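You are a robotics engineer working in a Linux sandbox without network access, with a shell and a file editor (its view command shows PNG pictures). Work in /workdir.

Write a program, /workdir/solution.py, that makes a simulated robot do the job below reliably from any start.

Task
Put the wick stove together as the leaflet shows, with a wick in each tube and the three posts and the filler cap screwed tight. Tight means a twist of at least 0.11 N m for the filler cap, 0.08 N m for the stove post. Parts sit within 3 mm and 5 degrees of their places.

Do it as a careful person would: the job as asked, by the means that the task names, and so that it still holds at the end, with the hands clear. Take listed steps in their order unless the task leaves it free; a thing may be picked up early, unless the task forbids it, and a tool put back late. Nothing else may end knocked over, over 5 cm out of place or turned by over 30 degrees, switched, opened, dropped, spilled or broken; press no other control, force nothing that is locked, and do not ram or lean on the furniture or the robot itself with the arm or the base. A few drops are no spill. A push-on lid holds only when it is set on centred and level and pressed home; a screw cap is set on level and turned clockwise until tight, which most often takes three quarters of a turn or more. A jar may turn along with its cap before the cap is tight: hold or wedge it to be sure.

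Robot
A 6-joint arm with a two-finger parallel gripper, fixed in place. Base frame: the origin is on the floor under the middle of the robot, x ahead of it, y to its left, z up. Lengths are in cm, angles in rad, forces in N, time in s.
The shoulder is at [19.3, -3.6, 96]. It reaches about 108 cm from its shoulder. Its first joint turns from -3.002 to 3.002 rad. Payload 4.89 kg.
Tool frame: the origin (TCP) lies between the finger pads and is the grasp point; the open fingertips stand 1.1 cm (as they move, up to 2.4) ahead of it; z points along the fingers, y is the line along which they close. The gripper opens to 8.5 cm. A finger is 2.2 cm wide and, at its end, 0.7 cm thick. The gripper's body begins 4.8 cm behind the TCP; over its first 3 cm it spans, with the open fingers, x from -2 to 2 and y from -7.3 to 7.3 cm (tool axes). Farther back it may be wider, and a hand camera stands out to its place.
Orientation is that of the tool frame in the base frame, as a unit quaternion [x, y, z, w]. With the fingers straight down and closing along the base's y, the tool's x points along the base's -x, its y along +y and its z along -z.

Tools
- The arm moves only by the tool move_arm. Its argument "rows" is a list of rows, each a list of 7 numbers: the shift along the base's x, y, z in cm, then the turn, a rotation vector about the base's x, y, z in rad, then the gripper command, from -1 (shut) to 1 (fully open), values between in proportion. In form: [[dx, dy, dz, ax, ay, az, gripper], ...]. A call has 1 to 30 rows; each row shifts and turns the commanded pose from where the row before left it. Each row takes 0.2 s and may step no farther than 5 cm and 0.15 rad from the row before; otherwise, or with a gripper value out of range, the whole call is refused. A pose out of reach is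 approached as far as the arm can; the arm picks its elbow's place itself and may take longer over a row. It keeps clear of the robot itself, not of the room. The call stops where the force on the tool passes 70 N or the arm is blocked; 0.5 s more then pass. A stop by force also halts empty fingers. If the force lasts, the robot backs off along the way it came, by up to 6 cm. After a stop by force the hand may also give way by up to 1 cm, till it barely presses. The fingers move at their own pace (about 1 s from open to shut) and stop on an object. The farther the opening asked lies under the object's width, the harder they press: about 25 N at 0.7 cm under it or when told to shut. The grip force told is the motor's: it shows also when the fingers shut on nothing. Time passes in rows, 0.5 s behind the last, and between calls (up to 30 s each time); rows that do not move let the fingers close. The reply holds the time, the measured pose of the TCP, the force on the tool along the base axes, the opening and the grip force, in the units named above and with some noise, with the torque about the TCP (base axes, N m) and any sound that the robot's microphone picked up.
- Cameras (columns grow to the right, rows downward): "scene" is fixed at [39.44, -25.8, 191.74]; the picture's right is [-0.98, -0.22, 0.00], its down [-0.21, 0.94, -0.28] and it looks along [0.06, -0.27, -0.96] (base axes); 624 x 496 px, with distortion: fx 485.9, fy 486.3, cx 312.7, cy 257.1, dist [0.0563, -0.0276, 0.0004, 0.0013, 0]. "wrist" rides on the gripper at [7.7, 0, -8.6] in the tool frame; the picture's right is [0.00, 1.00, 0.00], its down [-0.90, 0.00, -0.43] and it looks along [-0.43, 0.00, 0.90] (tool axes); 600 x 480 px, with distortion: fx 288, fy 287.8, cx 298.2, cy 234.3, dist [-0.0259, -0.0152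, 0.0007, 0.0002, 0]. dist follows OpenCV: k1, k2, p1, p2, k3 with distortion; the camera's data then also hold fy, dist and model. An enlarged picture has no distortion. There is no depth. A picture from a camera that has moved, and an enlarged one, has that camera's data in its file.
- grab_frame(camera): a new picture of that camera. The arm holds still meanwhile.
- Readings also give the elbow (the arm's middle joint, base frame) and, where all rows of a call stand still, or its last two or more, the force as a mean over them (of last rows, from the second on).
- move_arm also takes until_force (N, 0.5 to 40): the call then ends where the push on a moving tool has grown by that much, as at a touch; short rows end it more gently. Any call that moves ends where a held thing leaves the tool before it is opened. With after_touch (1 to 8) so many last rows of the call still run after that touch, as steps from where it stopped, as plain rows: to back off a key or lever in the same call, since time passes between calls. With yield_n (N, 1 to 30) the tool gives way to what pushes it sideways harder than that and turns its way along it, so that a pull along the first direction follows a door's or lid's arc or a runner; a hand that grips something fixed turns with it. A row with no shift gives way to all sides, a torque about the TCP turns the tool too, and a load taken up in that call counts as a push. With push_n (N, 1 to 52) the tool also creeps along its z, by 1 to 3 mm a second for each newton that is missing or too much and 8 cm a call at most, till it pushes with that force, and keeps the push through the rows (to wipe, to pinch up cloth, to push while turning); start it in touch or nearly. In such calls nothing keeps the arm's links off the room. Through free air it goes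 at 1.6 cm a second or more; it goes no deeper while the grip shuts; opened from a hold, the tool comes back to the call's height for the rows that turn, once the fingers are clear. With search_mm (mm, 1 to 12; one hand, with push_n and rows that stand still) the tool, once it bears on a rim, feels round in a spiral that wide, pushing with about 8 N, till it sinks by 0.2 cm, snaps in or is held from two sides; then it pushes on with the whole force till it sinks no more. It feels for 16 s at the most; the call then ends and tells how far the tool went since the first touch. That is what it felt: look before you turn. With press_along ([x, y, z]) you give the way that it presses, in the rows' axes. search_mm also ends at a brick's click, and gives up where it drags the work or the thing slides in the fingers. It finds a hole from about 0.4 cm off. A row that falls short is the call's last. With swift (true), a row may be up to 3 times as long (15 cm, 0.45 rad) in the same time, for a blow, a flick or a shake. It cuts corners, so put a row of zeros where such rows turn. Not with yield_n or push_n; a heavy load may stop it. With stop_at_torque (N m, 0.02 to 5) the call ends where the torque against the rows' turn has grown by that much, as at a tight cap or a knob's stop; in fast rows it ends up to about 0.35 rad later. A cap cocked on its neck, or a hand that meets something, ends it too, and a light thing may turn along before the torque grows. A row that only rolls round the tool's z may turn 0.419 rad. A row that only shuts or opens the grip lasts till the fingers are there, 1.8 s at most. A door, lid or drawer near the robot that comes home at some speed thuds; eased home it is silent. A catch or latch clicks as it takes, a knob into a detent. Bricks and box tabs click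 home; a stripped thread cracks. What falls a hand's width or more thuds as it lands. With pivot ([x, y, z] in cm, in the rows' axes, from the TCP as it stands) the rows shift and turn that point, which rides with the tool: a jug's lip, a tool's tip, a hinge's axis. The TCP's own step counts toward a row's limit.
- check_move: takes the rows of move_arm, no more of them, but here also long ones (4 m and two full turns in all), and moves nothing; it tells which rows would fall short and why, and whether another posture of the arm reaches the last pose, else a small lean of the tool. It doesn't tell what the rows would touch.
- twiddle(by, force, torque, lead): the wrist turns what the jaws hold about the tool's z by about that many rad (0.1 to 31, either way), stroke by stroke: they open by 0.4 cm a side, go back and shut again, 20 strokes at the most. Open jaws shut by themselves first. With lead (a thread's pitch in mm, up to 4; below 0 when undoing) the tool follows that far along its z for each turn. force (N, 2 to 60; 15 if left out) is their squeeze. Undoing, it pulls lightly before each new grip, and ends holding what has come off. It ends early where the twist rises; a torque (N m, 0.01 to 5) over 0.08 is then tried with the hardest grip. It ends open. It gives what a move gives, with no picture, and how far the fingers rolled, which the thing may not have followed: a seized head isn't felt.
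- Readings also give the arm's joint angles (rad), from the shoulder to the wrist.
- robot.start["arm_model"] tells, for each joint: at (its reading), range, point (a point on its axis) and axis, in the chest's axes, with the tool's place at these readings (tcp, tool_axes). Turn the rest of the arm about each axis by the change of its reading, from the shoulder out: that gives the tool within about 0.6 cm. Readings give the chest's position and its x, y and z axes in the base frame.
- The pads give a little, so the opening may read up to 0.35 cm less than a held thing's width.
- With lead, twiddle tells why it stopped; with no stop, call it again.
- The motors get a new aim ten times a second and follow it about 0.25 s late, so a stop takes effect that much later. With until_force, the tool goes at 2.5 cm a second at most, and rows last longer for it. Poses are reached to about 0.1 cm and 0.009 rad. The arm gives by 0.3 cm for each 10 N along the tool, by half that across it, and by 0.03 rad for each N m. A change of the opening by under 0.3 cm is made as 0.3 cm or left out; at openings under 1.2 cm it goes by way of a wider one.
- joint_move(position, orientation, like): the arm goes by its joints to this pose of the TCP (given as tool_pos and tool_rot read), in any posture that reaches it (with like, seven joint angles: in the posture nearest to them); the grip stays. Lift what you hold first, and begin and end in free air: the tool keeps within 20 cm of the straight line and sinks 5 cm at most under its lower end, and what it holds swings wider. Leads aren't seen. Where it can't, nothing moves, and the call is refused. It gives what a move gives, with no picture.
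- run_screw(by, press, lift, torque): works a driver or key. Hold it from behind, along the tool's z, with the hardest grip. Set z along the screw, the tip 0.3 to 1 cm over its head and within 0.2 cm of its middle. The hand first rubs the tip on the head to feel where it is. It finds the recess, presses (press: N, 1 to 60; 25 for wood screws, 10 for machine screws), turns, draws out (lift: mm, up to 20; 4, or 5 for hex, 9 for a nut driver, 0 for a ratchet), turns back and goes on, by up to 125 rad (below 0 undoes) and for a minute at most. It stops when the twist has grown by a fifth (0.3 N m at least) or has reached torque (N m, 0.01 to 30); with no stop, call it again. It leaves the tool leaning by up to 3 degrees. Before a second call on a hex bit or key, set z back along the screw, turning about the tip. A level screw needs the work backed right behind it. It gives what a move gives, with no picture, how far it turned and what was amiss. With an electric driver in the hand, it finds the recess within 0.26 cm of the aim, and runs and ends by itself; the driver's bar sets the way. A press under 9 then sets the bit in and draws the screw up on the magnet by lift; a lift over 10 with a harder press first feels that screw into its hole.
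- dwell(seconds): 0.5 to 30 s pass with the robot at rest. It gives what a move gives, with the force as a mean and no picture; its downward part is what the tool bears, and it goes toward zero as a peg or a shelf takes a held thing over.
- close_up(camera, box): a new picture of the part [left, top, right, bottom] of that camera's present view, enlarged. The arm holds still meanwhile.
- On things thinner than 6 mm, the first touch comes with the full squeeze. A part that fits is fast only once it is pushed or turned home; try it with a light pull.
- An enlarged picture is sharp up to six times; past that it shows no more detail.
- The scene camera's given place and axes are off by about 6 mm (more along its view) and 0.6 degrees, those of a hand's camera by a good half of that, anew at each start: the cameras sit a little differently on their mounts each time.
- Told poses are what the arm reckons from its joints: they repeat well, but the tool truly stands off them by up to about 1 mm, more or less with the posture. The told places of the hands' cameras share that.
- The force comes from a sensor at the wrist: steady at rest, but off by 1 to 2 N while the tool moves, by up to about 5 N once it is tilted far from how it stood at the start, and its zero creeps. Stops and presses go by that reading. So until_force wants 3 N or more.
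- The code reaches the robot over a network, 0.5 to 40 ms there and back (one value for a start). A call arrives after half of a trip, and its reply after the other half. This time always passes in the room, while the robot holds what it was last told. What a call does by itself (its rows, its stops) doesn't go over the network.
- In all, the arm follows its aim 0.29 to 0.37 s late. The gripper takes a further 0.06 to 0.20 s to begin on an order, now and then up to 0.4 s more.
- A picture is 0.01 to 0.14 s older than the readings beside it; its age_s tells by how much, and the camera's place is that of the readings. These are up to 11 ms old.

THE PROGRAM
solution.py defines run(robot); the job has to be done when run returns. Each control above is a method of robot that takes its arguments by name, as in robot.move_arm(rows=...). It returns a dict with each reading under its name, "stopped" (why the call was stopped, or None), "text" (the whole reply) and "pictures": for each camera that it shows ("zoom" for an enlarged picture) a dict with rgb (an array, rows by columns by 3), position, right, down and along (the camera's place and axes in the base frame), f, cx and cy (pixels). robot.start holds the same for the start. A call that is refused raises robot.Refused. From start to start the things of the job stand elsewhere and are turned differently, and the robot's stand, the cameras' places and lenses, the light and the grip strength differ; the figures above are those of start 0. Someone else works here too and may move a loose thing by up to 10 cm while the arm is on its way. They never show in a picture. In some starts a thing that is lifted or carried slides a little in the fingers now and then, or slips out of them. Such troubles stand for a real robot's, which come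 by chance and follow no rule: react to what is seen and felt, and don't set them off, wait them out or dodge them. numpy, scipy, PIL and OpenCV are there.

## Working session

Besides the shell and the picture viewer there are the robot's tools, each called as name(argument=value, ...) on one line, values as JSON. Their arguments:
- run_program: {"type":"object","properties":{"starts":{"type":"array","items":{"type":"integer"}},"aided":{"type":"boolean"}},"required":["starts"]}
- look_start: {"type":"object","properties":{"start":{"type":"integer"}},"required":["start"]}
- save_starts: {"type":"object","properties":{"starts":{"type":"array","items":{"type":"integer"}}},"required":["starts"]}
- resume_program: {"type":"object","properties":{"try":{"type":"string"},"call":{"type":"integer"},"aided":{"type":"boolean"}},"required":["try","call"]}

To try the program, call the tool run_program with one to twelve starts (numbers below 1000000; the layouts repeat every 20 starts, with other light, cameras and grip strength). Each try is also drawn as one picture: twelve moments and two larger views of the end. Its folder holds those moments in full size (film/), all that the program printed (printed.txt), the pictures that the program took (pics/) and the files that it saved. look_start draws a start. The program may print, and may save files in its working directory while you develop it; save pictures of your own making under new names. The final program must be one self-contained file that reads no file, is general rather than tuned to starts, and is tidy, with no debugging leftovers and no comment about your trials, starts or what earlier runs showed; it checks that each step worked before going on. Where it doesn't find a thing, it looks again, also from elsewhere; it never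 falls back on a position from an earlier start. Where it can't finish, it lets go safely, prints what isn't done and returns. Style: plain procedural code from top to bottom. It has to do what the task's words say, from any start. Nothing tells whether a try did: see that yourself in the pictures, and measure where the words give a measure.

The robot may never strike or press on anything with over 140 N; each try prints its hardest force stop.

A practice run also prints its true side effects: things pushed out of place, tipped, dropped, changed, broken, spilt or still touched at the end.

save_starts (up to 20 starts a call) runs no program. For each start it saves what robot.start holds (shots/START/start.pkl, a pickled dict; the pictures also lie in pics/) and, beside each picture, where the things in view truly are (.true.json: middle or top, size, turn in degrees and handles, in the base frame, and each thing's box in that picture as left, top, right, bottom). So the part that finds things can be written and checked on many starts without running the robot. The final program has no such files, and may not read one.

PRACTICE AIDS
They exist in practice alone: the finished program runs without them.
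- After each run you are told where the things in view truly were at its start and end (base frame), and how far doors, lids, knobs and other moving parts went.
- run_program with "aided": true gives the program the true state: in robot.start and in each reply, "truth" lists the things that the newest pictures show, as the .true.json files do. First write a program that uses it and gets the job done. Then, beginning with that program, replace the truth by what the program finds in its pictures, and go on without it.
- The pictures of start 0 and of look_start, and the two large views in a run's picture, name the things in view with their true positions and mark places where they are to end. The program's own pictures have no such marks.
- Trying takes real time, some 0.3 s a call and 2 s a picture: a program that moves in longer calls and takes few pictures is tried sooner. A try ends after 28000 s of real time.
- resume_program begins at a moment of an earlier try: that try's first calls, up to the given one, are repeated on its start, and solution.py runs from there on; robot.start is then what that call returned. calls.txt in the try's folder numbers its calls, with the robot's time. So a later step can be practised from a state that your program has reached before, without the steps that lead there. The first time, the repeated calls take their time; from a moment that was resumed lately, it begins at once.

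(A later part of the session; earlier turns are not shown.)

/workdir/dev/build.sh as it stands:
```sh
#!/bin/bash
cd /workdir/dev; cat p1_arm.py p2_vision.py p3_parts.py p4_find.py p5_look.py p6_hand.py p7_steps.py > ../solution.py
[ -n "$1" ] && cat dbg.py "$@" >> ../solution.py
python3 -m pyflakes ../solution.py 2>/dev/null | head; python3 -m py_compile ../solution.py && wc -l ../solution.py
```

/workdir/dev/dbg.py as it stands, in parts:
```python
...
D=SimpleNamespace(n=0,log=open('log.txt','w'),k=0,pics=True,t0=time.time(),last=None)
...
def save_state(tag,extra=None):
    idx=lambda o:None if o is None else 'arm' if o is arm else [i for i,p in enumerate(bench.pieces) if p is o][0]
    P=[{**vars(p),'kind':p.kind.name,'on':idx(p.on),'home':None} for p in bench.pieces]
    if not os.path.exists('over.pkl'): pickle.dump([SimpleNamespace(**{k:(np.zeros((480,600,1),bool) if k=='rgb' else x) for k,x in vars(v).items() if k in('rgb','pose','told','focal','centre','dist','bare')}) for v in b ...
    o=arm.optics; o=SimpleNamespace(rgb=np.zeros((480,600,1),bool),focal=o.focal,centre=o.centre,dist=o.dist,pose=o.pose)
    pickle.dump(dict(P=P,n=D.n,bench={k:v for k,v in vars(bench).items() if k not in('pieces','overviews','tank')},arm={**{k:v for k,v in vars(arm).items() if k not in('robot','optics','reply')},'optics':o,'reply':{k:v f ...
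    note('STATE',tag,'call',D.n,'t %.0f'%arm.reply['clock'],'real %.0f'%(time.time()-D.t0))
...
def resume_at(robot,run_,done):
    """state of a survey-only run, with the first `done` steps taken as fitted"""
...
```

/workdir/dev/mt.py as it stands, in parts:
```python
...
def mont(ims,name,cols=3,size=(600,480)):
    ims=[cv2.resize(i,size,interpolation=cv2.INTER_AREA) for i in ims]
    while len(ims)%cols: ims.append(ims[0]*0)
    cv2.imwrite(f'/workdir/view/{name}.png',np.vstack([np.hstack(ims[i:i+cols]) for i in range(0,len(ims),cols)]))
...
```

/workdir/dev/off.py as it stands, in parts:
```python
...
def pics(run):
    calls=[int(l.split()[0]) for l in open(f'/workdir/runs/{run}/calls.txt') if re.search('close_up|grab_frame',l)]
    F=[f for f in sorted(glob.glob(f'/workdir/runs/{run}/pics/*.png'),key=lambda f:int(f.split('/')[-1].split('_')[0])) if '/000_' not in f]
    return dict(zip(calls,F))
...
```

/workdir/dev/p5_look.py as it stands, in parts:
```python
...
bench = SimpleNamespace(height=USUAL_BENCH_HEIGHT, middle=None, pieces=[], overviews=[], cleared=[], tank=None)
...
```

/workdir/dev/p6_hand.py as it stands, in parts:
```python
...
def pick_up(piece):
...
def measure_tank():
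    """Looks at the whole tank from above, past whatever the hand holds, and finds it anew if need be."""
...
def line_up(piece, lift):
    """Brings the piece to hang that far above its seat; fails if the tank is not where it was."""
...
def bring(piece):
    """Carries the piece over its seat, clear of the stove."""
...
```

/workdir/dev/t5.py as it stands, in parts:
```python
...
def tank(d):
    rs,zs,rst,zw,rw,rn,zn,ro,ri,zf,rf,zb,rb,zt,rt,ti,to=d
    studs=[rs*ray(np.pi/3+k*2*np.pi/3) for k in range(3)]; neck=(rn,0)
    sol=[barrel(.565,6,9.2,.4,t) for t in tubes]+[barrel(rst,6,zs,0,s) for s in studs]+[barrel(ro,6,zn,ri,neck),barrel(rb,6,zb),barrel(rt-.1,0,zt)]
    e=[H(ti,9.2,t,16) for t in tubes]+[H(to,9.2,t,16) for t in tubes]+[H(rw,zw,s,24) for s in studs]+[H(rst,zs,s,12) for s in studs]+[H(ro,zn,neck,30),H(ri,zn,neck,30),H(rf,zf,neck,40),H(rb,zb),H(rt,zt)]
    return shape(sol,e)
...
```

View /workdir/runs/081_start105/film.png

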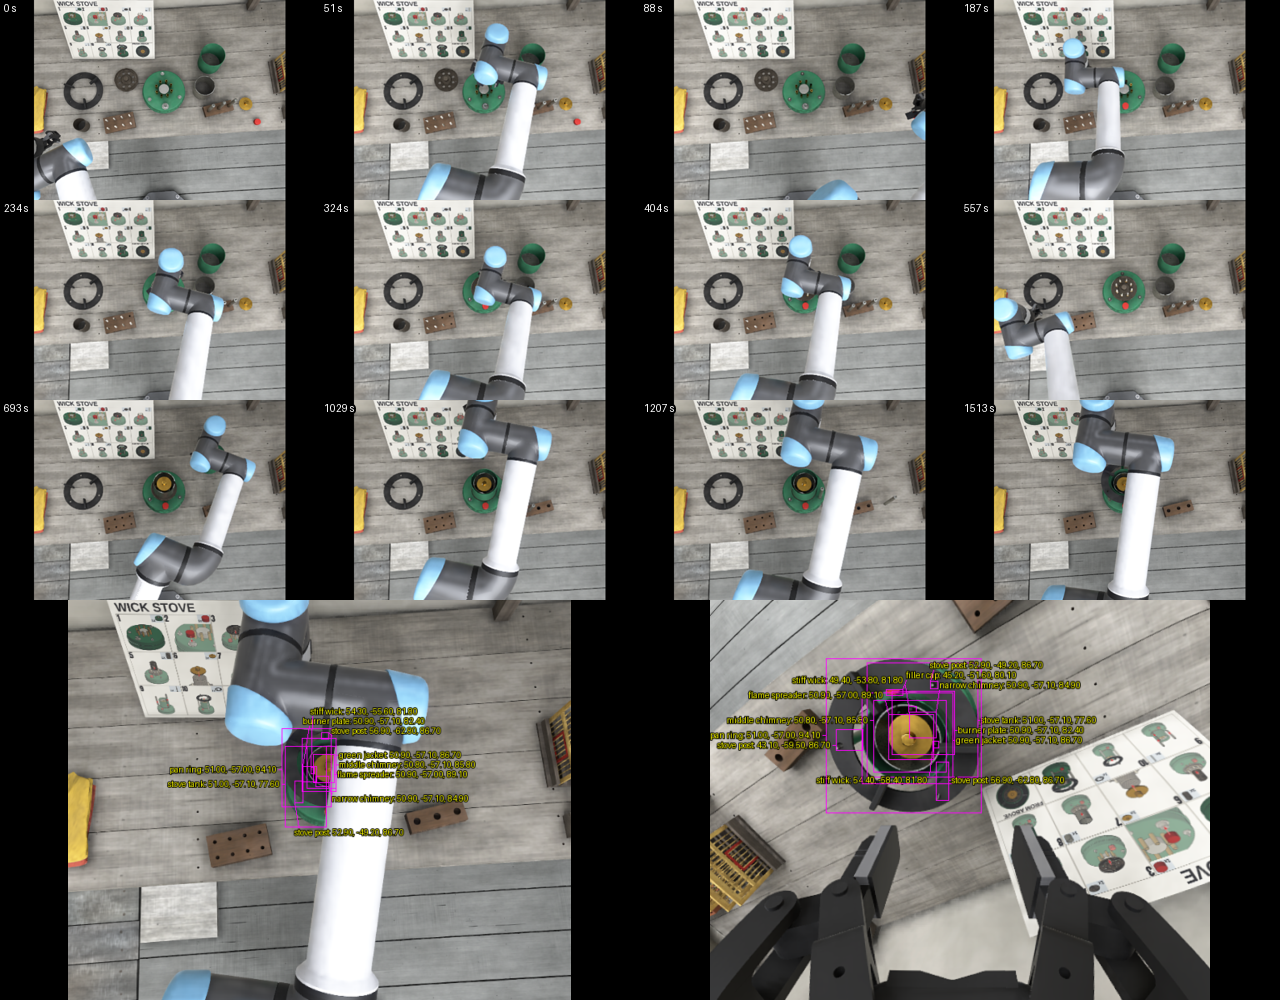

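```bash
cd /workdir && cat dev/t25.py; cat dev/pic.py; sed -n 478,675p runs/081_start105/calls.txt | awk '{printf "%s:%s:%s ", $1,$2,substr($4,1,2)} END{print ""}'; ls runs/081_start105/pics | head -5; ls runs/081_start105/pics | wc -l; cat runs/081_start105/pics/$(ls runs/081_start105/pics | grep json | sed -n 30p)
```

```text
import sys; sys.path.insert(0,'/workdir/dev')
from off import *; from mt import mont; import cv2
run=sys.argv[1]; P=pics(run); ims=[]
for c in map(int,sys.argv[3:]):
    im=cv2.imread(P[c]); im=cv2.resize(im,(600,480)); cv2.putText(im,str(c),(5,25),0,.9,(0,255,255),2); ims.append(im)
mont(ims,'a',int(sys.argv[2]),(500,400))
import glob,re
def pic(run,call):
    calls=[int(l.split()[0]) for l in open(f'/workdir/runs/{run}/calls.txt') if re.search('close_up|grab_frame',l)]
    F=[f for f in sorted(glob.glob(f'/workdir/runs/{run}/pics/*.png'),key=lambda f:int(f.split('/')[-1].split('_')[0])) if '/000_' not in f]
    return F[calls.index(call)] if len(F)==len(calls) else (len(F),len(calls))
478:801.1:cl 479:802.8:mo 480:804.5:mo 481:875.7:tw 482:877.4:mo 483:878.2:mo 484:878.2:cl 485:878.4:cl 486:880.1:mo 487:881.9:mo 488:886.3:mo 489:886.3:cl 490:887.3:mo 491:889.5:mo 492:891.0:mo 493:893.4:mo 494:893.4:cl 495:900.2:mo 496:904.0:mo 497:905.3:mo 498:906.1:mo 499:906.1:cl 500:906.2:cl 501:909.0:mo 502:909.0:cl 503:909.1:cl 504:914.9:mo 505:919.0:mo 506:926.5:mo 507:926.6:cl 508:927.5:mo 509:932.0:mo 510:933.2:mo 511:934.9:mo 512:936.1:mo 513:938.8:mo 514:938.8:cl 515:942.2:mo 516:946.6:mo 517:946.6:cl 518:947.5:mo 519:950.0:mo 520:950.9:mo 521:952.1:mo 522:954.5:mo 523:954.6:cl 524:961.3:mo 525:965.2:mo 526:966.4:mo 527:967.3:mo 528:967.3:cl 529:967.4:cl 530:968.4:mo 531:968.4:cl 532:968.5:cl 533:971.2:mo 534:971.3:cl 535:971.4:cl 536:977.1:mo 537:981.0:mo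 538:988.5:mo 539:988.5:cl 540:989.4:mo 541:994.0:mo 542:995.2:mo 543:996.9:mo 544:998.1:mo 545:1000.8:mo 546:1000.8:cl 547:1004.1:mo 548:1008.5:mo 549:1008.5:cl 550:1009.4:mo 551:1011.9:mo 552:1012.7:mo 553:1013.6:mo 554:1014.4:mo 555:1015.9:mo 556:1018.3:mo 557:1018.4:cl 558:1025.1:mo 559:1029.0:mo 560:1030.2:mo 561:1031.1:mo 562:1031.1:cl 563:1031.2:cl 564:1034.0:mo 565:1034.0:cl 566:1034.1:cl 567:1039.9:mo 568:1043.7:mo 569:1051.2:mo 570:1051.2:cl 571:1052.1:mo 572:1056.9:mo 573:1058.1:mo 574:1059.8:mo 575:1061.0:mo 576:1063.7:mo 577:1063.7:cl 578:1067.9:mo 579:1072.4:mo 580:1072.4:cl 581:1073.5:mo 582:1076.8:mo 583:1077.7:mo 584:1078.5:mo 585:1079.4:mo 586:1080.8:mo 587:1083.3:mo 588:1083.3:cl 589:1090.1:mo 590:1093.9:mo 591:1095.1:mo 592:1096.0:mo 593:1096.0:cl 594:1096.1:cl 595:1099.0:mo 596:1099.0:cl 597:1099.1:cl 598:1104.9:mo 599:1108.7:mo 600:1116.2:mo 601:1116.3:cl 602:1117.2:mo 603:1119.5:mo 604:1125.1:mo 605:1127.4:mo 606:1132.7:mo 607:1132.8:cl 608:1133.7:mo 609:1138.5:mo 610:1139.8:mo 611:1141.4:mo 612:1142.7:mo 613:1146.2:mo 614:1146.2:cl 615:1150.3:mo 616:1154.9:mo 617:1154.9:cl 618:1155.8:mo 619:1158.1:mo 620:1158.9:mo 621:1160.3:mo 622:1163.6:mo 623:1163.7:cl 624:1166.8:mo 625:1168.0:mo 626:1169.7:mo 627:1170.8:mo 628:1171.7:mo 629:1176.3:mo 630:1176.3:cl 631:1177.2:mo 632:1179.7:mo 633:1180.5:mo 634:1181.4:mo 635:1182.8:mo 636:1185.3:mo 637:1185.3:cl 638:1187.5:mo 639:1188.5:mo 640:1190.2:mo 641:1190.2:gr 642:1193.1:mo 643:1193.2:gr 644:1198.0:mo 645:1198.1:gr 646:1206.5:mo 647:1206.6:cl 648:1210.0:mo 649:1214.6:mo 650:1214.6:cl 651:1215.5:mo 652:1217.9:mo 653:1219.4:mo 654:1221.8:mo 655:1221.9:cl 656:1228.6:mo 657:1229.5:mo 658:1234.5:mo 659:1235.8:mo 660:1236.6:mo 661:1236.7:cl 662:1236.8:cl 663:1239.5:mo 664:1239.6:cl 665:1239.7:cl 666:1240.8:mo 667:1244.6:mo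 668:1246.1:mo 669:1246.2:cl 670:1247.5:mo 671:1249.2:mo 672:1309.7:tw 673:1334.2:tw 674:1335.8:mo 675:1336.7:mo 
000_scene.json
000_scene.png
000_wrist.json
000_wrist.png
002_wrist.json
452
{"position": [43.38, -56.2, 101.22], "right": [0.1146, 0.9934, 0.0045], "down": [0.8958, -0.1053, 0.4318], "along": [0.4294, -0.0455, -0.902], "f": 470.3, "cx": 305.6, "cy": 325.5, "age_s": 0.127}
```

```bash
cd /workdir && python3 dev/t25.py 081_start105 4 494 499 502 503 507 514 523 534 539 557 565 570 588 596 601 607 623 637 641 643 645 647 655 664
```

```text
(no output)
```

View /workdir/view/a.png

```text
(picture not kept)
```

```bash
cd /workdir && cat dev/off.py; cat dev/dbg.py; cat dev/e0.py; cat dev/e78.py; cat dev/sm.py
```

```text
"""offline helpers: exec after building the parts"""
import numpy as np
import json,glob,pickle,re,sys,os
def build(extra=''):
    G={}
    src=''.join(open(f'/workdir/dev/{n}.py').read() for n in 'p1_arm p2_vision p3_parts p4_find p5_look p6_hand p7_steps'.split())
    exec(src+extra,G); return G
def state(G,run,tag,done=None):
    from types import SimpleNamespace as NS
    G['bench'].pieces[:]=[]; steps=G['lay_out'](); B=G['bench']; arm=G['arm']
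    idx=[[k for k,p in enumerate(B.pieces) if p is s][0] for s in steps]; K={p.kind.name:p.kind for p in B.pieces}
    S=pickle.load(open(f'/workdir/runs/{run}/state_{tag}.pkl','rb'))
    B.overviews=pickle.load(open(f'/workdir/runs/{run}/over.pkl','rb')); vars(B).update(S['bench']); vars(arm).update(S['arm'])
    B.pieces[:]=[NS(**{'blocked':[],'facing':(np.eye(3),np.pi),'doubts':[],'home':None,**p,'lost':None,'kind':K[p['kind']]}) for p in S['P']]
    for p in B.pieces: p.on=None if p.on is None else arm if p.on=='arm' else B.pieces[p.on]
    B.tank=B.pieces[0]
    for i in idx[:done or 0]: p=B.pieces[i]; p.on,p.pose=B.tank,p.seat
    return S['n']
def view(G,f,width=8.5):
    import cv2,numpy as np
    P=json.load(open(f[:-4]+'.json')); P['rgb']=cv2.imread(f)[...,::-1]; arm=G['arm']
    class R:
        def grab_frame(s,**k): return {'pictures':{'wrist':P}}
        def close_up(s,**k): return {'pictures':{'zoom':P}}
    arm.robot=R(); arm.reply['width']=width
    return G['look'](None if 'wrist' in f else np.array([[50.,-50,75]]))
def pics(run):
    calls=[int(l.split()[0]) for l in open(f'/workdir/runs/{run}/calls.txt') if re.search('close_up|grab_frame',l)]
    F=[f for f in sorted(glob.glob(f'/workdir/runs/{run}/pics/*.png'),key=lambda f:int(f.split('/')[-1].split('_')[0])) if '/000_' not in f]
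    return dict(zip(calls,F))
def overlay(G,v,form,pose,label=''):
    import cv2,numpy as np
    im=(v.rgb[...,::-1]*1.25).clip(0,255).astype(np.uint8).copy(); P,_=G['outline'](v,form,pose)
    if len(P):
        for u in G['project'](v,G['carry'](pose,P)): cv2.circle(im,tuple(int(x) for x in np.round(u*16)),14,(255,0,255),-1,cv2.LINE_AA,4)
    cv2.putText(im,label,(5,20),0,.65,(0,255,255),2); return im


# ======== development harness
import pickle,os,time,sys,traceback
np.set_printoptions(suppress=True,precision=3,linewidth=200)
D=SimpleNamespace(n=0,log=open('log.txt','w'),k=0,pics=True,t0=time.time(),last=None)
def note(*a):
    print(f'[{D.n}]',*a,file=D.log,flush=True)
class Proxy:
    def __init__(s,r): s.r=r; s.start=r.start; s.Refused=r.Refused
    def __getattr__(s,name):
        def f(**k):
            D.n+=1; r=getattr(s.r,name)(**k)
            if r.get('truth'): D.truth=r['truth']
            if name not in('grab_frame','close_up'):
                kk={a:b for a,b in k.items() if a!='rows'}
                if kk or r['stopped'] or 'heard' in r['text'] or 'sound' in r['text']:
                    t=r['text']; extra=[l for l in t.split('\n') if not l.startswith(('clock','tool_','ft_','wrist_','width','finger_','joint','elbow','chest'))]
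                    note(' ',name,kk,len(k.get('rows',[])),'z %.2f'%r['tool_pos'][2],'F',r['ft_force'],'T',r['wrist_torque'],'w',r['width'],' '.join(extra)[:400])
            return r
        return f
def overlay(v,form,pose,label):
    im=(v.rgb[...,::-1]*1.25).clip(0,255).astype(np.uint8).copy()
    P,_=outline(v,form,pose)
    if len(P):
        for u in project(v,carry(pose,P)): cv2.circle(im,tuple(int(x) for x in np.round(u*16)),14,(255,0,255),-1,cv2.LINE_AA,4)
    cv2.putText(im,label,(5,20),0,.65,(0,255,255),2); return im
_prepare=prepare
def prepare(views,piece,place,exact=False):
    D.last=piece; return _prepare(views,piece,place,exact)
_refine=refine
def refine(views,form,pose,spreads,axes=np.eye(3),reach=5.0,pivot=None):
    p,q=_refine(views,form,pose,spreads,axes,reach,pivot); who=sys._getframe(1).f_code.co_name; D.k+=1
    name=D.last.kind.name if D.last else ''
    note(f'  fit#{D.k} {who} {name} q={q:.2f} n={sum(len(outline(v,form,p)[0]) for v in views)}',p[0],'d',axes.T@(p[0]-pose[0]),axes.T@turn_between(pose[1],p[1]),'tilt %.3f'%tilt_of(p))
    if D.pics:
        os.makedirs('fits',exist_ok=True); cv2.imwrite(f'fits/{D.k:03d}.jpg',overlay(views[0],form,p,f'{D.k} [{D.n}] {who} {name} {q:.2f}'))
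    return p,q
KINDS={k.name:k for k in (TANK,CAP,PLATE,WICK,NARROW,SPREADER,MIDDLE,JACKET,POST,RING,WICK_BLOCK,POST_BLOCK)}
def save_state(tag,extra=None):
    idx=lambda o:None if o is None else 'arm' if o is arm else [i for i,p in enumerate(bench.pieces) if p is o][0]
    P=[{**vars(p),'kind':p.kind.name,'on':idx(p.on),'home':None} for p in bench.pieces]
    if not os.path.exists('over.pkl'): pickle.dump([SimpleNamespace(**{k:(np.zeros((480,600,1),bool) if k=='rgb' else x) for k,x in vars(v).items() if k in('rgb','pose','told','focal','centre','dist','bare')}) for v in bench.overviews],open('over.pkl','wb'))
    o=arm.optics; o=SimpleNamespace(rgb=np.zeros((480,600,1),bool),focal=o.focal,centre=o.centre,dist=o.dist,pose=o.pose)
    pickle.dump(dict(P=P,n=D.n,bench={k:v for k,v in vars(bench).items() if k not in('pieces','overviews','tank')},arm={**{k:v for k,v in vars(arm).items() if k not in('robot','optics','reply')},'optics':o,'reply':{k:v for k,v in arm.reply.items() if k!='pictures'}},extra=extra),open(f'state_{tag}.pkl','wb'))
    note('STATE',tag,'call',D.n,'t %.0f'%arm.reply['clock'],'real %.0f'%(time.time()-D.t0))
def load_state(robot,run_,tag):
    S=pickle.load(open(f'/workdir/runs/{run_}/state_{tag}.pkl','rb'))
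    bench.overviews=pickle.load(open(f'/workdir/runs/{run_}/over.pkl','rb')); vars(bench).update(S['bench']); vars(arm).update(S['arm']); arm.robot=robot
    bench.pieces[:]=[SimpleNamespace(**{'blocked':[],'facing':(np.eye(3),np.pi),'doubts':[],'home':None,**p,'lost':None,'kind':KINDS[p['kind']]}) for p in S['P']]
    for p in bench.pieces: p.on=None if p.on is None else arm if p.on=='arm' else bench.pieces[p.on]
    bench.tank=bench.pieces[0]; D.n=S['n']
    return S['extra']
def truth(name):
    look(); take_reply(arm.robot.dwell(seconds=.5))
    return [(t['centre'],t['foot_top_z'],t['tilt'],t['yaw']) for t in getattr(D,'truth',[]) if name in t['name']]

class Abort(Exception): pass
def of_kind(k): return [p for p in bench.pieces if p.kind is k]
_Trouble=Trouble
def _tinit(s,*a):
    Exception.__init__(s,*a); note('TROUBLE',*a); print(f'[{D.n}]',*a)
Trouble.__init__=_tinit
_install=install
def install(piece):
    i=[k for k,p in enumerate(bench.pieces) if p is piece][0]; save_state(f's{i}')
    note('STEP',i,piece.kind.name); _install(piece)
def wrapnote(name,f):
    g=globals()[name]
    def h(*a,**k):
        r=g(*a,**k); note(name.upper(),*f(r,*a)); return r
    globals()[name]=h
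for nm in('sink','slip_in'): wrapnote(nm,lambda r,p,a:(p.kind.name,'attempt',a,'gap %.2f'%gap_under(p),'off',(pose_of(p)[0]-seat_of(p)[0])[:2]))
wrapnote('sits_right',lambda r,p:(p.kind.name,r,p.pose[0]-p.seat[0]))
wrapnote('screw_tight',lambda r,p,*a:(p.kind.name,r))
wrapnote('plan_grasp',lambda r,p:(p.kind.name,r[0],'lean %.2f roll %.2f'%(np.arccos(min(1,-r[1][2,2])),roll_of(r))))
wrapnote('identify',lambda r,p,*a:(p.kind.name,r and (p.pose[0],round(tilt_of(p.pose),1))))
_run=run
def run(robot):
    robot=Proxy(robot)
    try: _run(robot)
    except Abort as e: print('ABORT',e); look(); robot.grab_frame(camera='scene')
    finally: note('END t %.0f'%arm.reply['clock'],'real %.0f'%(time.time()-D.t0))
def resume(robot,run_,tag):
    """goes on from the step saved as tag"""
    robot=Proxy(robot); steps=lay_out(); idx=[[k for k,p in enumerate(bench.pieces) if p is s][0] for s in steps]
    load_state(robot,run_,tag); first=idx.index(int(tag[1:]))
    for i,s in zip(idx,steps): bench.pieces[i].seat=s.seat
    P0=pickle.load(open(f'/workdir/runs/{run_}/state_s1.pkl','rb'))['P']
    for i in idx[:first]:
        if P0[i]['pose'] is not None: bench.pieces[i].home=(None if P0[i]['on'] is None else bench.pieces[P0[i]['on']],P0[i]['pose'])
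    return [bench.pieces[i] for i in idx[first:]]
def resume_at(robot,run_,done):
    """state of a survey-only run, with the first `done` steps taken as fitted"""
    robot=Proxy(robot); steps=lay_out(); idx=[[k for k,p in enumerate(bench.pieces) if p is s][0] for s in steps]
    load_state(robot,run_,'survey')
    for i,s in zip(idx,steps): bench.pieces[i].seat=s.seat
    for i in idx[:done]: p=bench.pieces[i]; p.on,p.pose=bench.tank,p.seat
    take_reply(robot.start) if 'tool_pos' in robot.start else take_reply(robot.dwell(seconds=.5))
    arm.grip=float(np.clip(2*arm.reply['width']/FULL_OPENING-1,-1,1))
    return [bench.pieces[i] for i in idx[done:]]
def run(robot):
    left=resume_at(robot,'076_start95',15); bench.tank.facing=(bench.tank.pose[1],1.0)
    for p in bench.pieces:
        if p.on is bench.tank and p.kind not in (WICK,POST): p.home=(None,pickle.load(open('/workdir/runs/076_start95/state_survey.pkl','rb'))['P'][[q is p for q in bench.pieces].index(True)]['pose']); bench.cleared.append((p.home[1][0],p.kind.radius))
    measure_tank(); p=left[0]
    pick_up(p); bring(p); line_up(p,1.9); put_back(p); print('put back',p.on and p.on.kind.name,arm.pose[0])
    pick_up(p); bring(p); real=p.home; p.home=(real[0],shifted(real[1],[0,1.4,0])); put_back(p); print('missed slot ->',p.on and p.on.kind.name,p.pose[0])
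    for p in left: install(p); print(p.kind.name,'ok',D.n)
    withdraw()
import sys,glob,re
import numpy as np
for d in sorted(glob.glob(f'/workdir/runs/{sys.argv[1]}*')):
    L=open(d+'/log.txt').read().split('\n'); print('==',d.split('/')[-1],[l for l in L if 'END' in l])
    tw=[];ins=[];low=[]
    for l in L:
        n=l.split(']')[0][1:]
        if 'twiddle' in l: tw.append(re.search(r'rolled: (\S+)',l).group(1)[:5]+('T' if 'torque asked' in l else 'S' if 'stopped' in l else ''))
        m=re.search(r'(SINK|SLIP_IN) (.*) attempt (\d) gap (\S+)',l)
        if m and (m.group(3)!='0' or 'wick' not in l): ins.append(f"{m.group(2).split()[-1][:4]}{m.group(3)}:{m.group(4)}")
        m=re.search(r'fit#(\d+) (\S+) (.*) q=(\S+) n=(\d+) (\[.*?\]) d (\[.*?\]) (\[.*?\])',l)
        if m and m.group(2) in('check_hold','track_tank'):
            dd=np.array(m.group(7)[1:-1].split(),float); rr=np.array(m.group(8)[1:-1].split(),float)
            if float(m.group(4))<.55 or abs(dd).max()>.2 or abs(rr).max()>.03: low.append(f"[{n}]#{m.group(1)} {m.group(2)[:5]} {m.group(3)} q{m.group(4)} n{m.group(5)} d{np.round(dd,2)} r{np.round(rr,2)}")
        elif 'TROUBLE' in l or 'SITS_RIGHT' in l and 'False' in l or re.search('heard|sound|passed its limit|left the|blocked',l): low.append(l[:330] if 'move_arm' in l else l[:120])
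        elif 'IDENTIFY' in l and int(n)>45 or 'PLAN_GRASP' in l and 'lean 0.00' not in l: low.append(l[:100])
    print(' twiddle',*tw); print(' ins',*ins)
    if len(sys.argv)>2: print('\n'.join('  '+x for x in low[:int(sys.argv[2])]))
```

```bash
cd /workdir && cat > dev/t34.py <<'E'
# per try: the sequence of wrist-camera places, to tell steps and repeats apart
import sys,json,glob,re,numpy as np
sys.path.insert(0,'/workdir/dev')
for d in sorted(glob.glob(f'/workdir/runs/{sys.argv[1]}_*')):
    L=[l.split() for l in open(d+'/calls.txt')]
    g=[int(l[0]) for l in L if l[3]=='grab_frame']; t=[(int(l[0]),int(float(l[1]))) for l in L if l[3]=='twiddle']
    print(d[-3:],len(L),'grab',g[3:],'twiddle',t)
E
python3 dev/t34.py 081
```

```text
103 570 grab [328] twiddle [(70, 175), (473, 868), (502, 983), (537, 1095), (538, 1151)]
104 635 grab [] twiddle [(63, 173), (528, 940), (560, 1056), (601, 1174), (602, 1197)]
105 738 grab [418, 420, 422, 641, 643, 645] twiddle [(61, 160), (481, 875), (672, 1309), (673, 1334), (702, 1438), (703, 1461)]
106 603 grab [437, 440, 442, 444] twiddle [(67, 174), (504, 916), (536, 1022), (537, 1046), (569, 1153), (570, 1188)]
108 569 grab [] twiddle [(71, 168), (472, 850), (504, 968), (536, 1075), (537, 1106)]
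109 567 grab [353] twiddle [(62, 170), (467, 873), (498, 981), (499, 1062), (500, 1137), (533, 1246), (534, 1321)]
110 566 grab [] twiddle [(71, 169), (468, 841), (499, 946), (500, 972), (530, 1080), (531, 1122)]
111 565 grab [] twiddle [(58, 154), (459, 859), (501, 977), (502, 1003), (531, 1113), (532, 1138)]
112 554 grab [] twiddle [(63, 180), (455, 861), (486, 988), (521, 1102), (522, 1127)]
113 573 grab [] twiddle [(69, 168), (462, 829), (503, 942), (504, 967), (537, 1074), (538, 1097)]
114 609 grab [85, 88, 90, 92] twiddle [(67, 175), (507, 934), (539, 1044), (540, 1071), (576, 1188), (577, 1212)]
115 553 grab [] twiddle [(64, 164), (457, 839), (488, 950), (489, 971), (520, 1079), (521, 1103)]
```

```bash
cd /workdir && cat > dev/t35.py <<'E'
# montage: RUN:call ... ; label with the start number
import sys; sys.path.insert(0,'/workdir/dev')
from off import *; from mt import mont; import cv2
ims=[]
for a in sys.argv[3:]:
    s,c=a.split(':'); P=pics(f'{sys.argv[1]}_start{s}'); c=min(P,key=lambda k:abs(k-int(c)))
    im=cv2.resize(cv2.imread(P[c]),(600,480)); cv2.putText(im,f'{s}:{c}',(5,35),0,1.2,(0,255,255),3); ims.append(im)
mont(ims,'a',int(sys.argv[2]),(400,320))
E
for s in 103:315,335 105:405,426 106:425,450 109:340,360 114:72,98; do n=${s%%:*}; echo $n; sed -n ${s##*:}p runs/081_start$n/calls.txt | awk '{printf "%s:%s ", $1,substr($4,1,2)} END{print ""}'; done
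python3 dev/t35.py 081 5 103:323 103:327 103:328 103:329 103:336 105:408 105:414 105:418 105:420 105:430 106:430 106:436 106:437 106:440 106:453 109:348 109:352 109:353 109:354 109:361 114:78 114:84 114:85 114:88 114:100
```

```text
103
315:cl 316:mo 317:mo 318:cl 319:mo 320:mo 321:mo 322:cl 323:cl 324:mo 325:mo 326:mo 327:cl 328:gr 329:cl 330:mo 331:mo 332:mo 333:cl 334:mo 335:mo 
105
405:mo 406:cl 407:mo 408:mo 409:mo 410:mo 411:mo 412:mo 413:mo 414:cl 415:mo 416:mo 417:mo 418:gr 419:mo 420:gr 421:mo 422:gr 423:mo 424:cl 425:mo 426:mo 
106
425:mo 426:cl 427:mo 428:mo 429:mo 430:mo 431:mo 432:mo 433:cl 434:mo 435:mo 436:cl 437:gr 438:mo 439:mo 440:gr 441:mo 442:gr 443:mo 444:gr 445:mo 446:mo 447:cl 448:mo 449:mo 450:mo 
109
340:mo 341:mo 342:cl 343:mo 344:mo 345:mo 346:mo 347:mo 348:mo 349:mo 350:mo 351:mo 352:cl 353:gr 354:cl 355:mo 356:mo 357:mo 358:cl 359:mo 360:mo 
114
72:mo 73:mo 74:mo 75:cl 76:mo 77:mo 78:mo 79:mo 80:mo 81:mo 82:mo 83:mo 84:cl 85:gr 86:mo 87:mo 88:gr 89:mo 90:gr 91:mo 92:gr 93:mo 94:mo 95:cl 96:mo 97:mo 98:mo 
```

View /workdir/view/a.png

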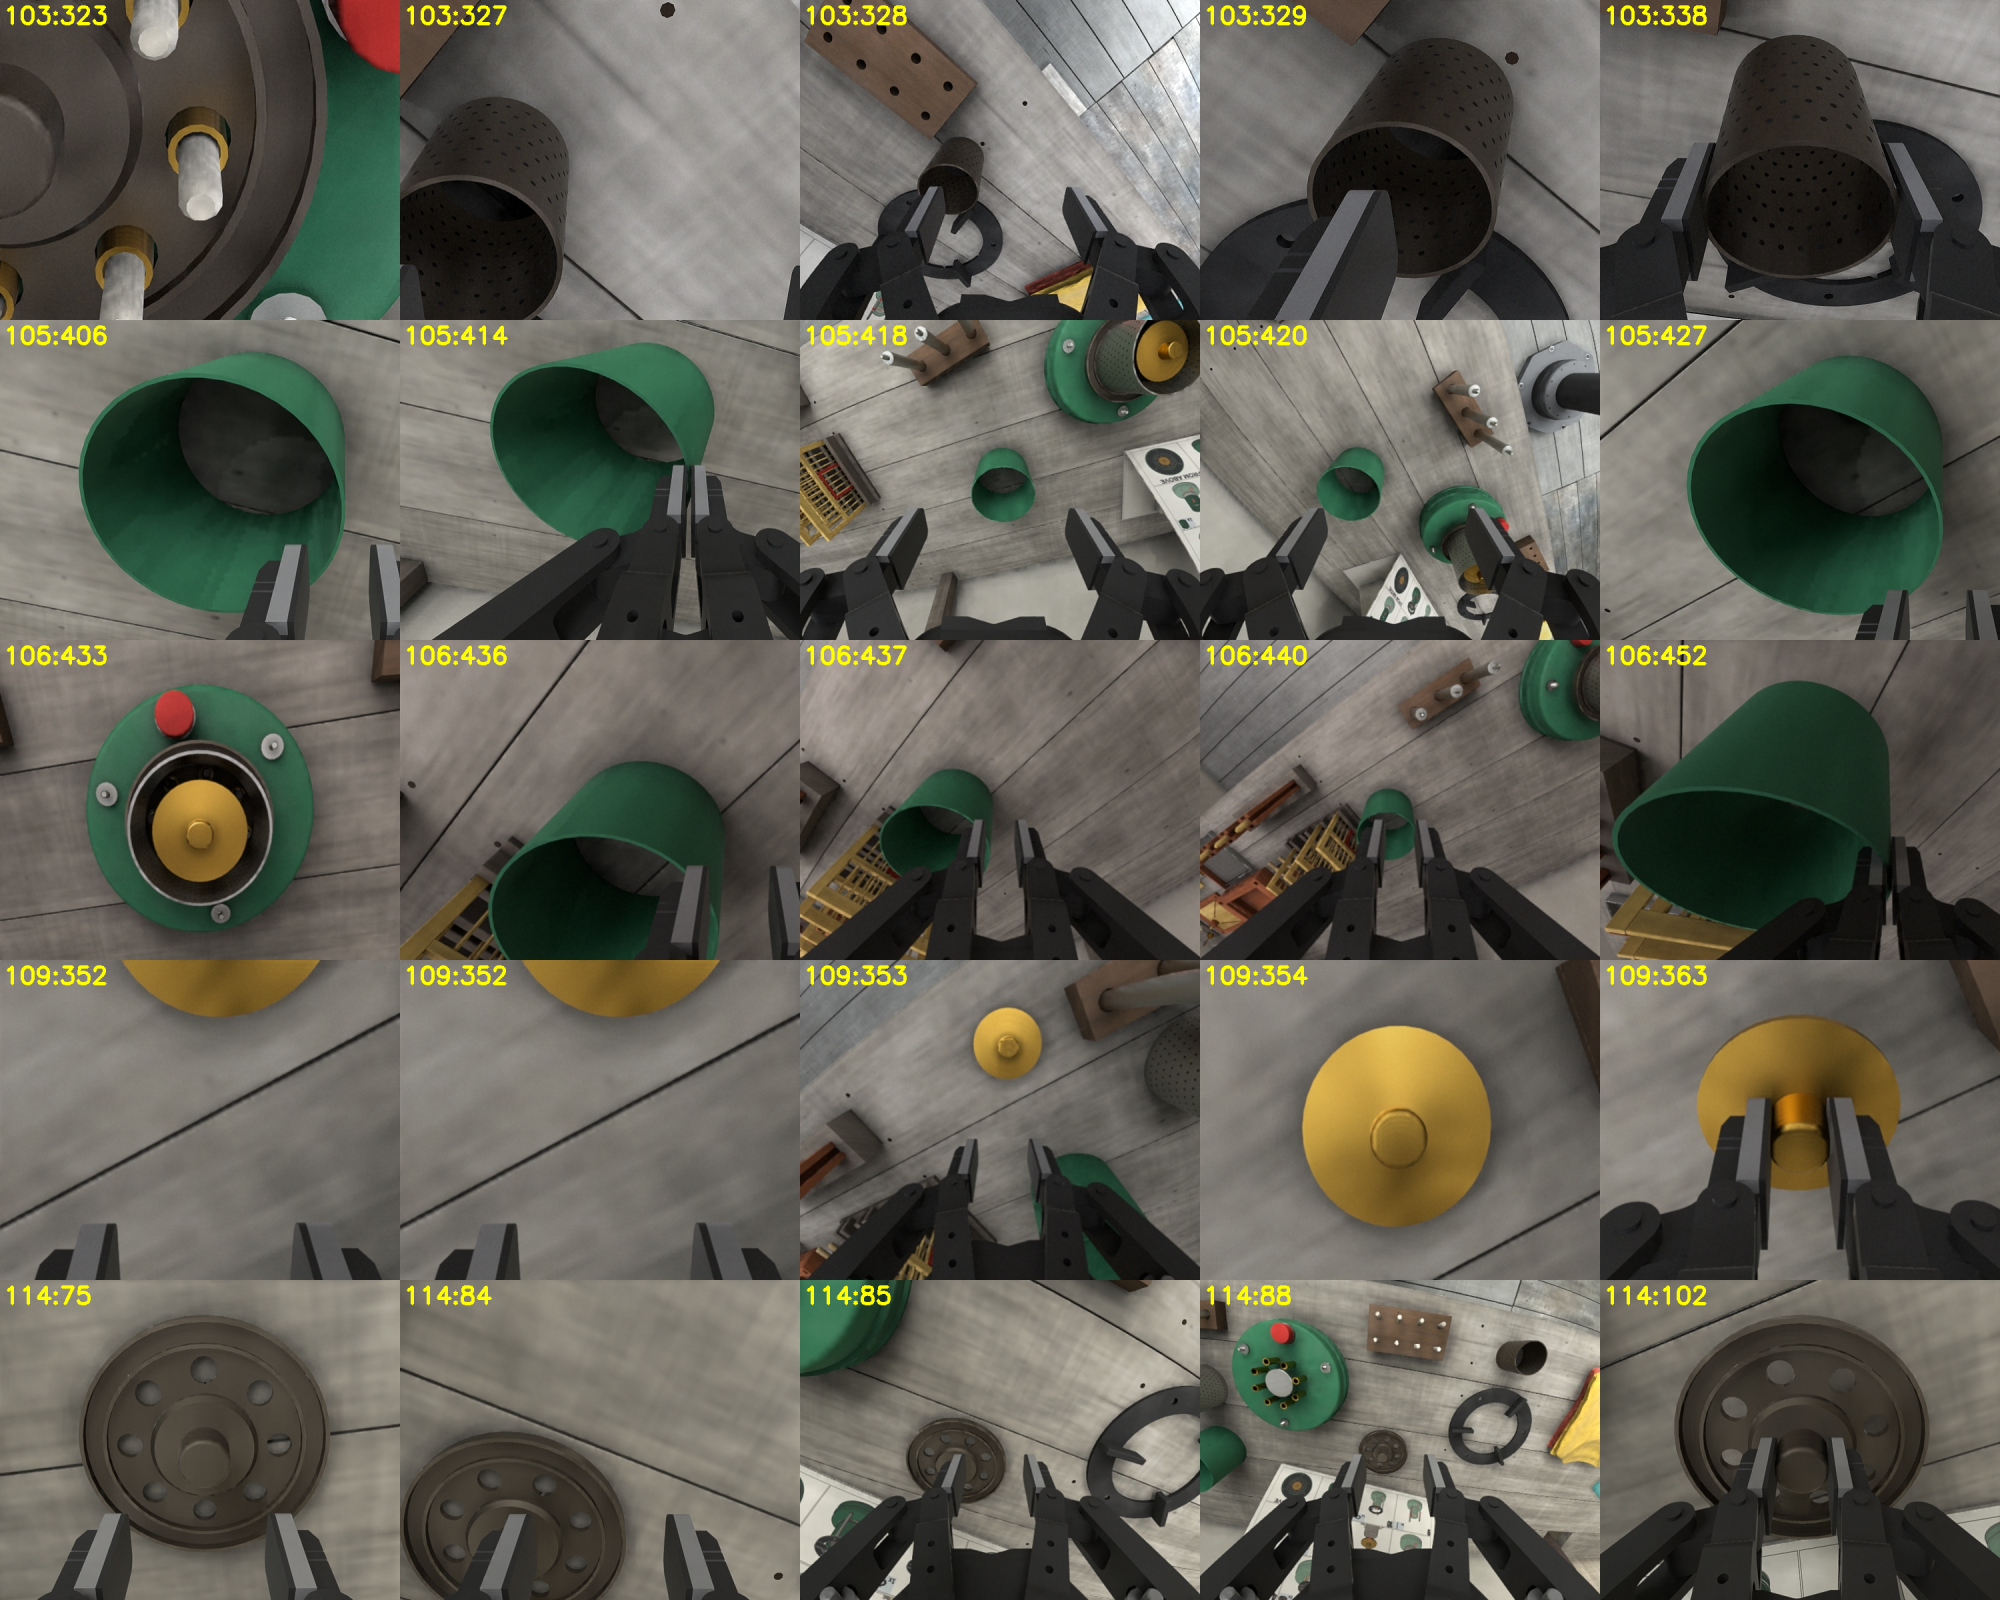

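```bash
cd /workdir && grep -l "save_state('survey')" dev/e*.py; f=$(grep -l "save_state('survey')" dev/e*.py | tail -1); cat $f; dev/build.sh $(basename $f)
```

```text
dev/e1.py
dev/e60.py
dev/e61.py
dev/e77.py
dev/e79.py
def slim(v): return SimpleNamespace(**{k:(x.astype(np.uint8) if k=='rgb' else x) for k,x in vars(v).items() if k not in('slopes','masks')})
SW=(0.6,0.3,0,-0.3,-0.6)
def lay(p,at,rng):
    pick_up(p); H=[]
    for h in rng.uniform(0,6.3,12):
        R=hand_turn(h,1.0); hand=(at+7*ray(h)+1.0*UP-R@p.pose[0],R)
        if reachable(hand) and reachable(shifted(hand,10*UP)): H.append(hand)
    hand=H[int(np.argmin(crowding(H,3.,p,3.)))]
    travel(shifted(hand,6*UP)); move(hand,step=.5,until_force=5); p.on,p.pose=None,None; set_opening(4); move(shifted(arm.pose,8*UP),step=1.5); arm.grip=1.
def run(robot):
    robot=Proxy(robot); D.pics=False
    left=lay_out(); wake(robot); survey(robot); save_state('survey'); rng=np.random.default_rng(int(abs(bench.tank.pose[0][0])*1000)); used=[]
    for k,p in enumerate(of_kind(POST)[:2]):
        try:
            pts=bench.middle+grid(2,40*ray(0),40*ray(np.pi/2)); r=flat_distance(pts,BASE_AXIS); pts=pts[(r>70)&(r<96)&((pts-bench.middle)@ray(-np.pi/4)>0)]
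            b=bareness(pts[:,None]+np.vstack([hoop(x,0)[::4,:3] for x in (3,6,9,11)])).mean(1)
            for u in used: b-=flat_distance(pts,u)<15
            for o in bench.pieces:
                if o.on is None and is_known(o): b-=.3*(flat_distance(pts,o.pose[0])<o.kind.radius+7)
            at=pts[np.argmax(b+.03*rng.random(len(b)))]; used.append(at)
            before=[slim(v) for v in look_around(SW,1.)]
            lay(p,at,rng)
            after=[slim(v) for v in look_around(SW[::-1],1.)][::-1]
            robot.grab_frame(camera='scene'); take_reply(robot.dwell(seconds=.5))
            T=sorted([t for t in D.truth if t['name']=='stove post' and t['tilt']>30],key=lambda t:flat_distance(t['centre'],at))
            mid=np.array([*(T[0]['centre'] if T else at)[:2],bench.height]); close=[]
            for roll in (0.2,1.5,-1.1):
                travel(within_reach(viewpoint(mid,26,roll),bench.height+18)); close.append(slim(look(mid+hoop(9,0)[:,:3])))
            pickle.dump(dict(before=before,after=after,close=close,T=T and T[0],at=at),open(f'lay{k}.pkl','wb')); print(k,at[:2].round(0),T and (T[0]['centre'],T[0]['yaw']))
        except (Trouble,ValueError) as t:
            print(k,'trouble'); p.on,p.pose=None,None; arm.grip=1.
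1702 ../solution.py
```

run_program(starts=[105,104], aided=true)

```text
start 105: the program ran to its end; ended at 254 s after 135 calls; force stops 0; side effects: none; picture: runs/082_start105/film.png
truly, at the start (base frame, cm): stove tank middle [50.9, -57.1, 77.6], turned -134.0 degrees; burner plate middle [69.7, -50.0, 74.4], turned -136.0 degrees; stiff wick middle [58.6, -26.4, 76.3], turned -126.0 degrees; stiff wick middle [56.5, -29.3, 76.3], turned -126.0 degrees; stiff wick middle [54.4, -32.2, 76.3], turned -126.0 degrees; stiff wick middle [52.3, -35.1, 76.3], turned -126.0 degrees; stiff wick middle [61.7, -28.6, 76.3], turned -126.0 degrees; stiff wick middle [59.6, -31.5, 76.3], turned -126.0 degrees; stiff wick middle [57.5, -34.4, 76.3], turned -126.0 degrees; stiff wick middle [55.3, -37.4, 76.3], turned -126.0 degrees; narrow chimney middle [69.1, -19.4, 76.5], turned 102.0 degrees; middle chimney middle [37.5, -70.7, 77.4], turned -135.0 degrees; green jacket middle [44.0, -84.4, 78.3], turned -26.0 degrees; flame spreader middle [17.2, -79.3, 74.5], turned -108.0 degrees; pan ring middle [81.9, -31.7, 74.2], turned -126.0 degrees; filler cap middle [7.8, -75.8, 73.8], turned -36.0 degrees
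truly, at the end (base frame, cm): stove tank middle [50.9, -57.1, 77.6], turned -134.0 degrees; burner plate middle [69.7, -50.0, 74.4], turned -136.0 degrees; stiff wick middle [58.6, -26.4, 76.3], turned -126.0 degrees; stiff wick middle [56.5, -29.3, 76.3], turned -126.0 degrees; stiff wick middle [54.4, -32.2, 76.3], turned -126.0 degrees; stiff wick middle [52.3, -35.1, 76.3], turned -126.0 degrees; stiff wick middle [61.7, -28.6, 76.3], turned -126.0 degrees; stiff wick middle [59.6, -31.5, 76.3], turned -126.0 degrees; stiff wick middle [57.5, -34.4, 76.3], turned -126.0 degrees; stiff wick middle [55.3, -37.4, 76.3], turned -126.0 degrees; narrow chimney middle [69.1, -19.4, 76.5], turned 102.0 degrees; middle chimney middle [37.5, -70.7, 77.4], turned -135.0 degrees; green jacket middle [44.0, -84.4, 78.3], turned -26.0 degrees; flame spreader middle [17.2, -79.3, 74.5], turned -108.0 degrees; pan ring middle [81.9, -31.7, 74.2], turned -126.0 degrees; filler cap middle [7.8, -75.8, 73.8], turned -36.0 degrees
0 [ 27. -93.] []
1 [ 61. -77.] []

start 104: the program ran to its end; ended at 263 s after 136 calls; force stops 0; side effects: none; picture: runs/082_start104/film.png
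truly, at the start (base frame, cm): stove tank middle [56.0, -55.8, 77.6], turned -133.0 degrees; burner plate middle [73.8, -45.3, 74.4], turned -120.0 degrees; stiff wick middle [67.0, -25.5, 76.3], turned -139.0 degrees; stiff wick middle [64.3, -27.8, 76.3], turned -139.0 degrees; stiff wick middle [61.6, -30.2, 76.3], turned -139.0 degrees; stiff wick middle [58.9, -32.6, 76.3], turned -139.0 degrees; stiff wick middle [69.5, -28.3, 76.3], turned -139.0 degrees; stiff wick middle [66.8, -30.7, 76.3], turned -139.0 degrees; stiff wick middle [64.1, -33.1, 76.3], turned -139.0 degrees; stiff wick middle [61.4, -35.4, 76.3], turned -139.0 degrees; narrow chimney middle [76.5, -23.7, 76.5], turned 43.0 degrees; middle chimney middle [45.4, -72.5, 77.4], turned -134.0 degrees; green jacket middle [36.2, -90.9, 78.3], turned 168.0 degrees; flame spreader middle [24.1, -77.1, 74.5], turned 74.0 degrees; pan ring middle [91.0, -33.5, 74.2], turned -122.0 degrees; filler cap middle [34.2, -55.1, 73.8], turned 3.0 degrees
truly, at the end (base frame, cm): stove tank middle [56.2, -56.0, 77.6], turned -133.0 degrees; burner plate middle [73.8, -45.3, 74.4], turned -120.0 degrees; stiff wick middle [67.0, -25.5, 76.3], turned -139.0 degrees; stiff wick middle [64.3, -27.8, 76.3], turned -139.0 degrees; stiff wick middle [61.6, -30.2, 76.3], turned -139.0 degrees; stiff wick middle [58.9, -32.6, 76.3], turned -139.0 degrees; stiff wick middle [69.5, -28.3, 76.3], turned -139.0 degrees; stiff wick middle [66.8, -30.7, 76.3], turned -139.0 degrees; stiff wick middle [64.1, -33.1, 76.3], turned -139.0 degrees; stiff wick middle [61.4, -35.4, 76.3], turned -139.0 degrees; narrow chimney middle [76.5, -23.7, 76.5], turned 43.0 degrees; middle chimney middle [45.4, -72.5, 77.4], turned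 -134.0 degrees; green jacket middle [36.2, -90.9, 78.3], turned 168.0 degrees; flame spreader middle [24.1, -77.1, 74.5], turned 74.0 degrees; pan ring middle [91.0, -33.5, 74.2], turned -122.0 degrees; filler cap middle [34.2, -55.1, 73.8], turned 3.0 degrees
0 [ 64. -76.] []
1 [ 74. -64.] []
```

```bash
cd /workdir && cat > dev/e80.py <<'E'
def run(robot):
    left=resume_at(robot,'082_start105',15); bench.tank.facing=(bench.tank.pose[1],1.0)
    measure_tank(); p=left[0]
    pick_up(p); bring(p); save_state('high')
    for k in range(2): print('low line-up',line_up(p,1.9),D.n)
E
dev/build.sh e80.py
```

```text
1676 ../solution.py
```

resume_program(try="081_start105", call=485, aided=true)

```text
start 105: the program ran to its end; ended at 919 s after 29 calls; force stops 0; side effects: stove post1 is still touched; picture: runs/083_start105/film.png
truly, at the start (base frame, cm): stove tank middle [50.9, -57.1, 77.6], turned -134.0 degrees; burner plate middle [69.7, -50.0, 74.4], turned -136.0 degrees; stiff wick middle [58.6, -26.4, 76.3], turned -126.0 degrees; stiff wick middle [56.5, -29.3, 76.3], turned -126.0 degrees; stiff wick middle [54.4, -32.2, 76.3], turned -126.0 degrees; stiff wick middle [52.3, -35.1, 76.3], turned -126.0 degrees; stiff wick middle [61.7, -28.6, 76.3], turned -126.0 degrees; stiff wick middle [59.6, -31.5, 76.3], turned -126.0 degrees; stiff wick middle [57.5, -34.4, 76.3], turned -126.0 degrees; stiff wick middle [55.3, -37.4, 76.3], turned -126.0 degrees; narrow chimney middle [69.1, -19.4, 76.5], turned 102.0 degrees; middle chimney middle [37.5, -70.7, 77.4], turned -135.0 degrees; green jacket middle [44.0, -84.4, 78.3], turned -26.0 degrees; flame spreader middle [17.2, -79.3, 74.5], turned -108.0 degrees; pan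 ring middle [81.9, -31.7, 74.2], turned -126.0 degrees; filler cap middle [7.8, -75.8, 73.8], turned -36.0 degrees
truly, at the end (base frame, cm): stove tank middle [50.9, -57.1, 77.6], turned -134.0 degrees; burner plate middle [50.9, -57.1, 82.4], turned -89.0 degrees; stiff wick middle [54.3, -55.7, 81.8], turned 17.0 degrees; narrow chimney middle [50.9, -57.1, 84.9], turned -17.0 degrees; middle chimney middle [50.8, -57.1, 85.8], turned -61.0 degrees; green jacket middle [50.9, -57.1, 86.7], turned -74.0 degrees; flame spreader middle [50.8, -57.0, 89.1], turned -136.0 degrees; pan ring middle [81.9, -31.7, 74.2], turned -126.0 degrees; filler cap middle [45.1, -51.6, 80.1], turned 49.0 degrees; stove post middle [28.6, -64.2, 80.9], turned -124.0 degrees; stove post middle [56.7, -62.8, 88.7], turned 166.0 degrees; stove post middle [43.0, -59.4, 86.7], turned -10.0 degrees; leaflet middle [88.6, -61.2, 86.3], turned -139.0 degrees; wick block middle [57.0, -31.9, 74.3], turned -126.0 degrees; post block middle [25.8, -68.4, 74.4], turned -124.0 degrees
low line-up True 63
low line-up True 66
```

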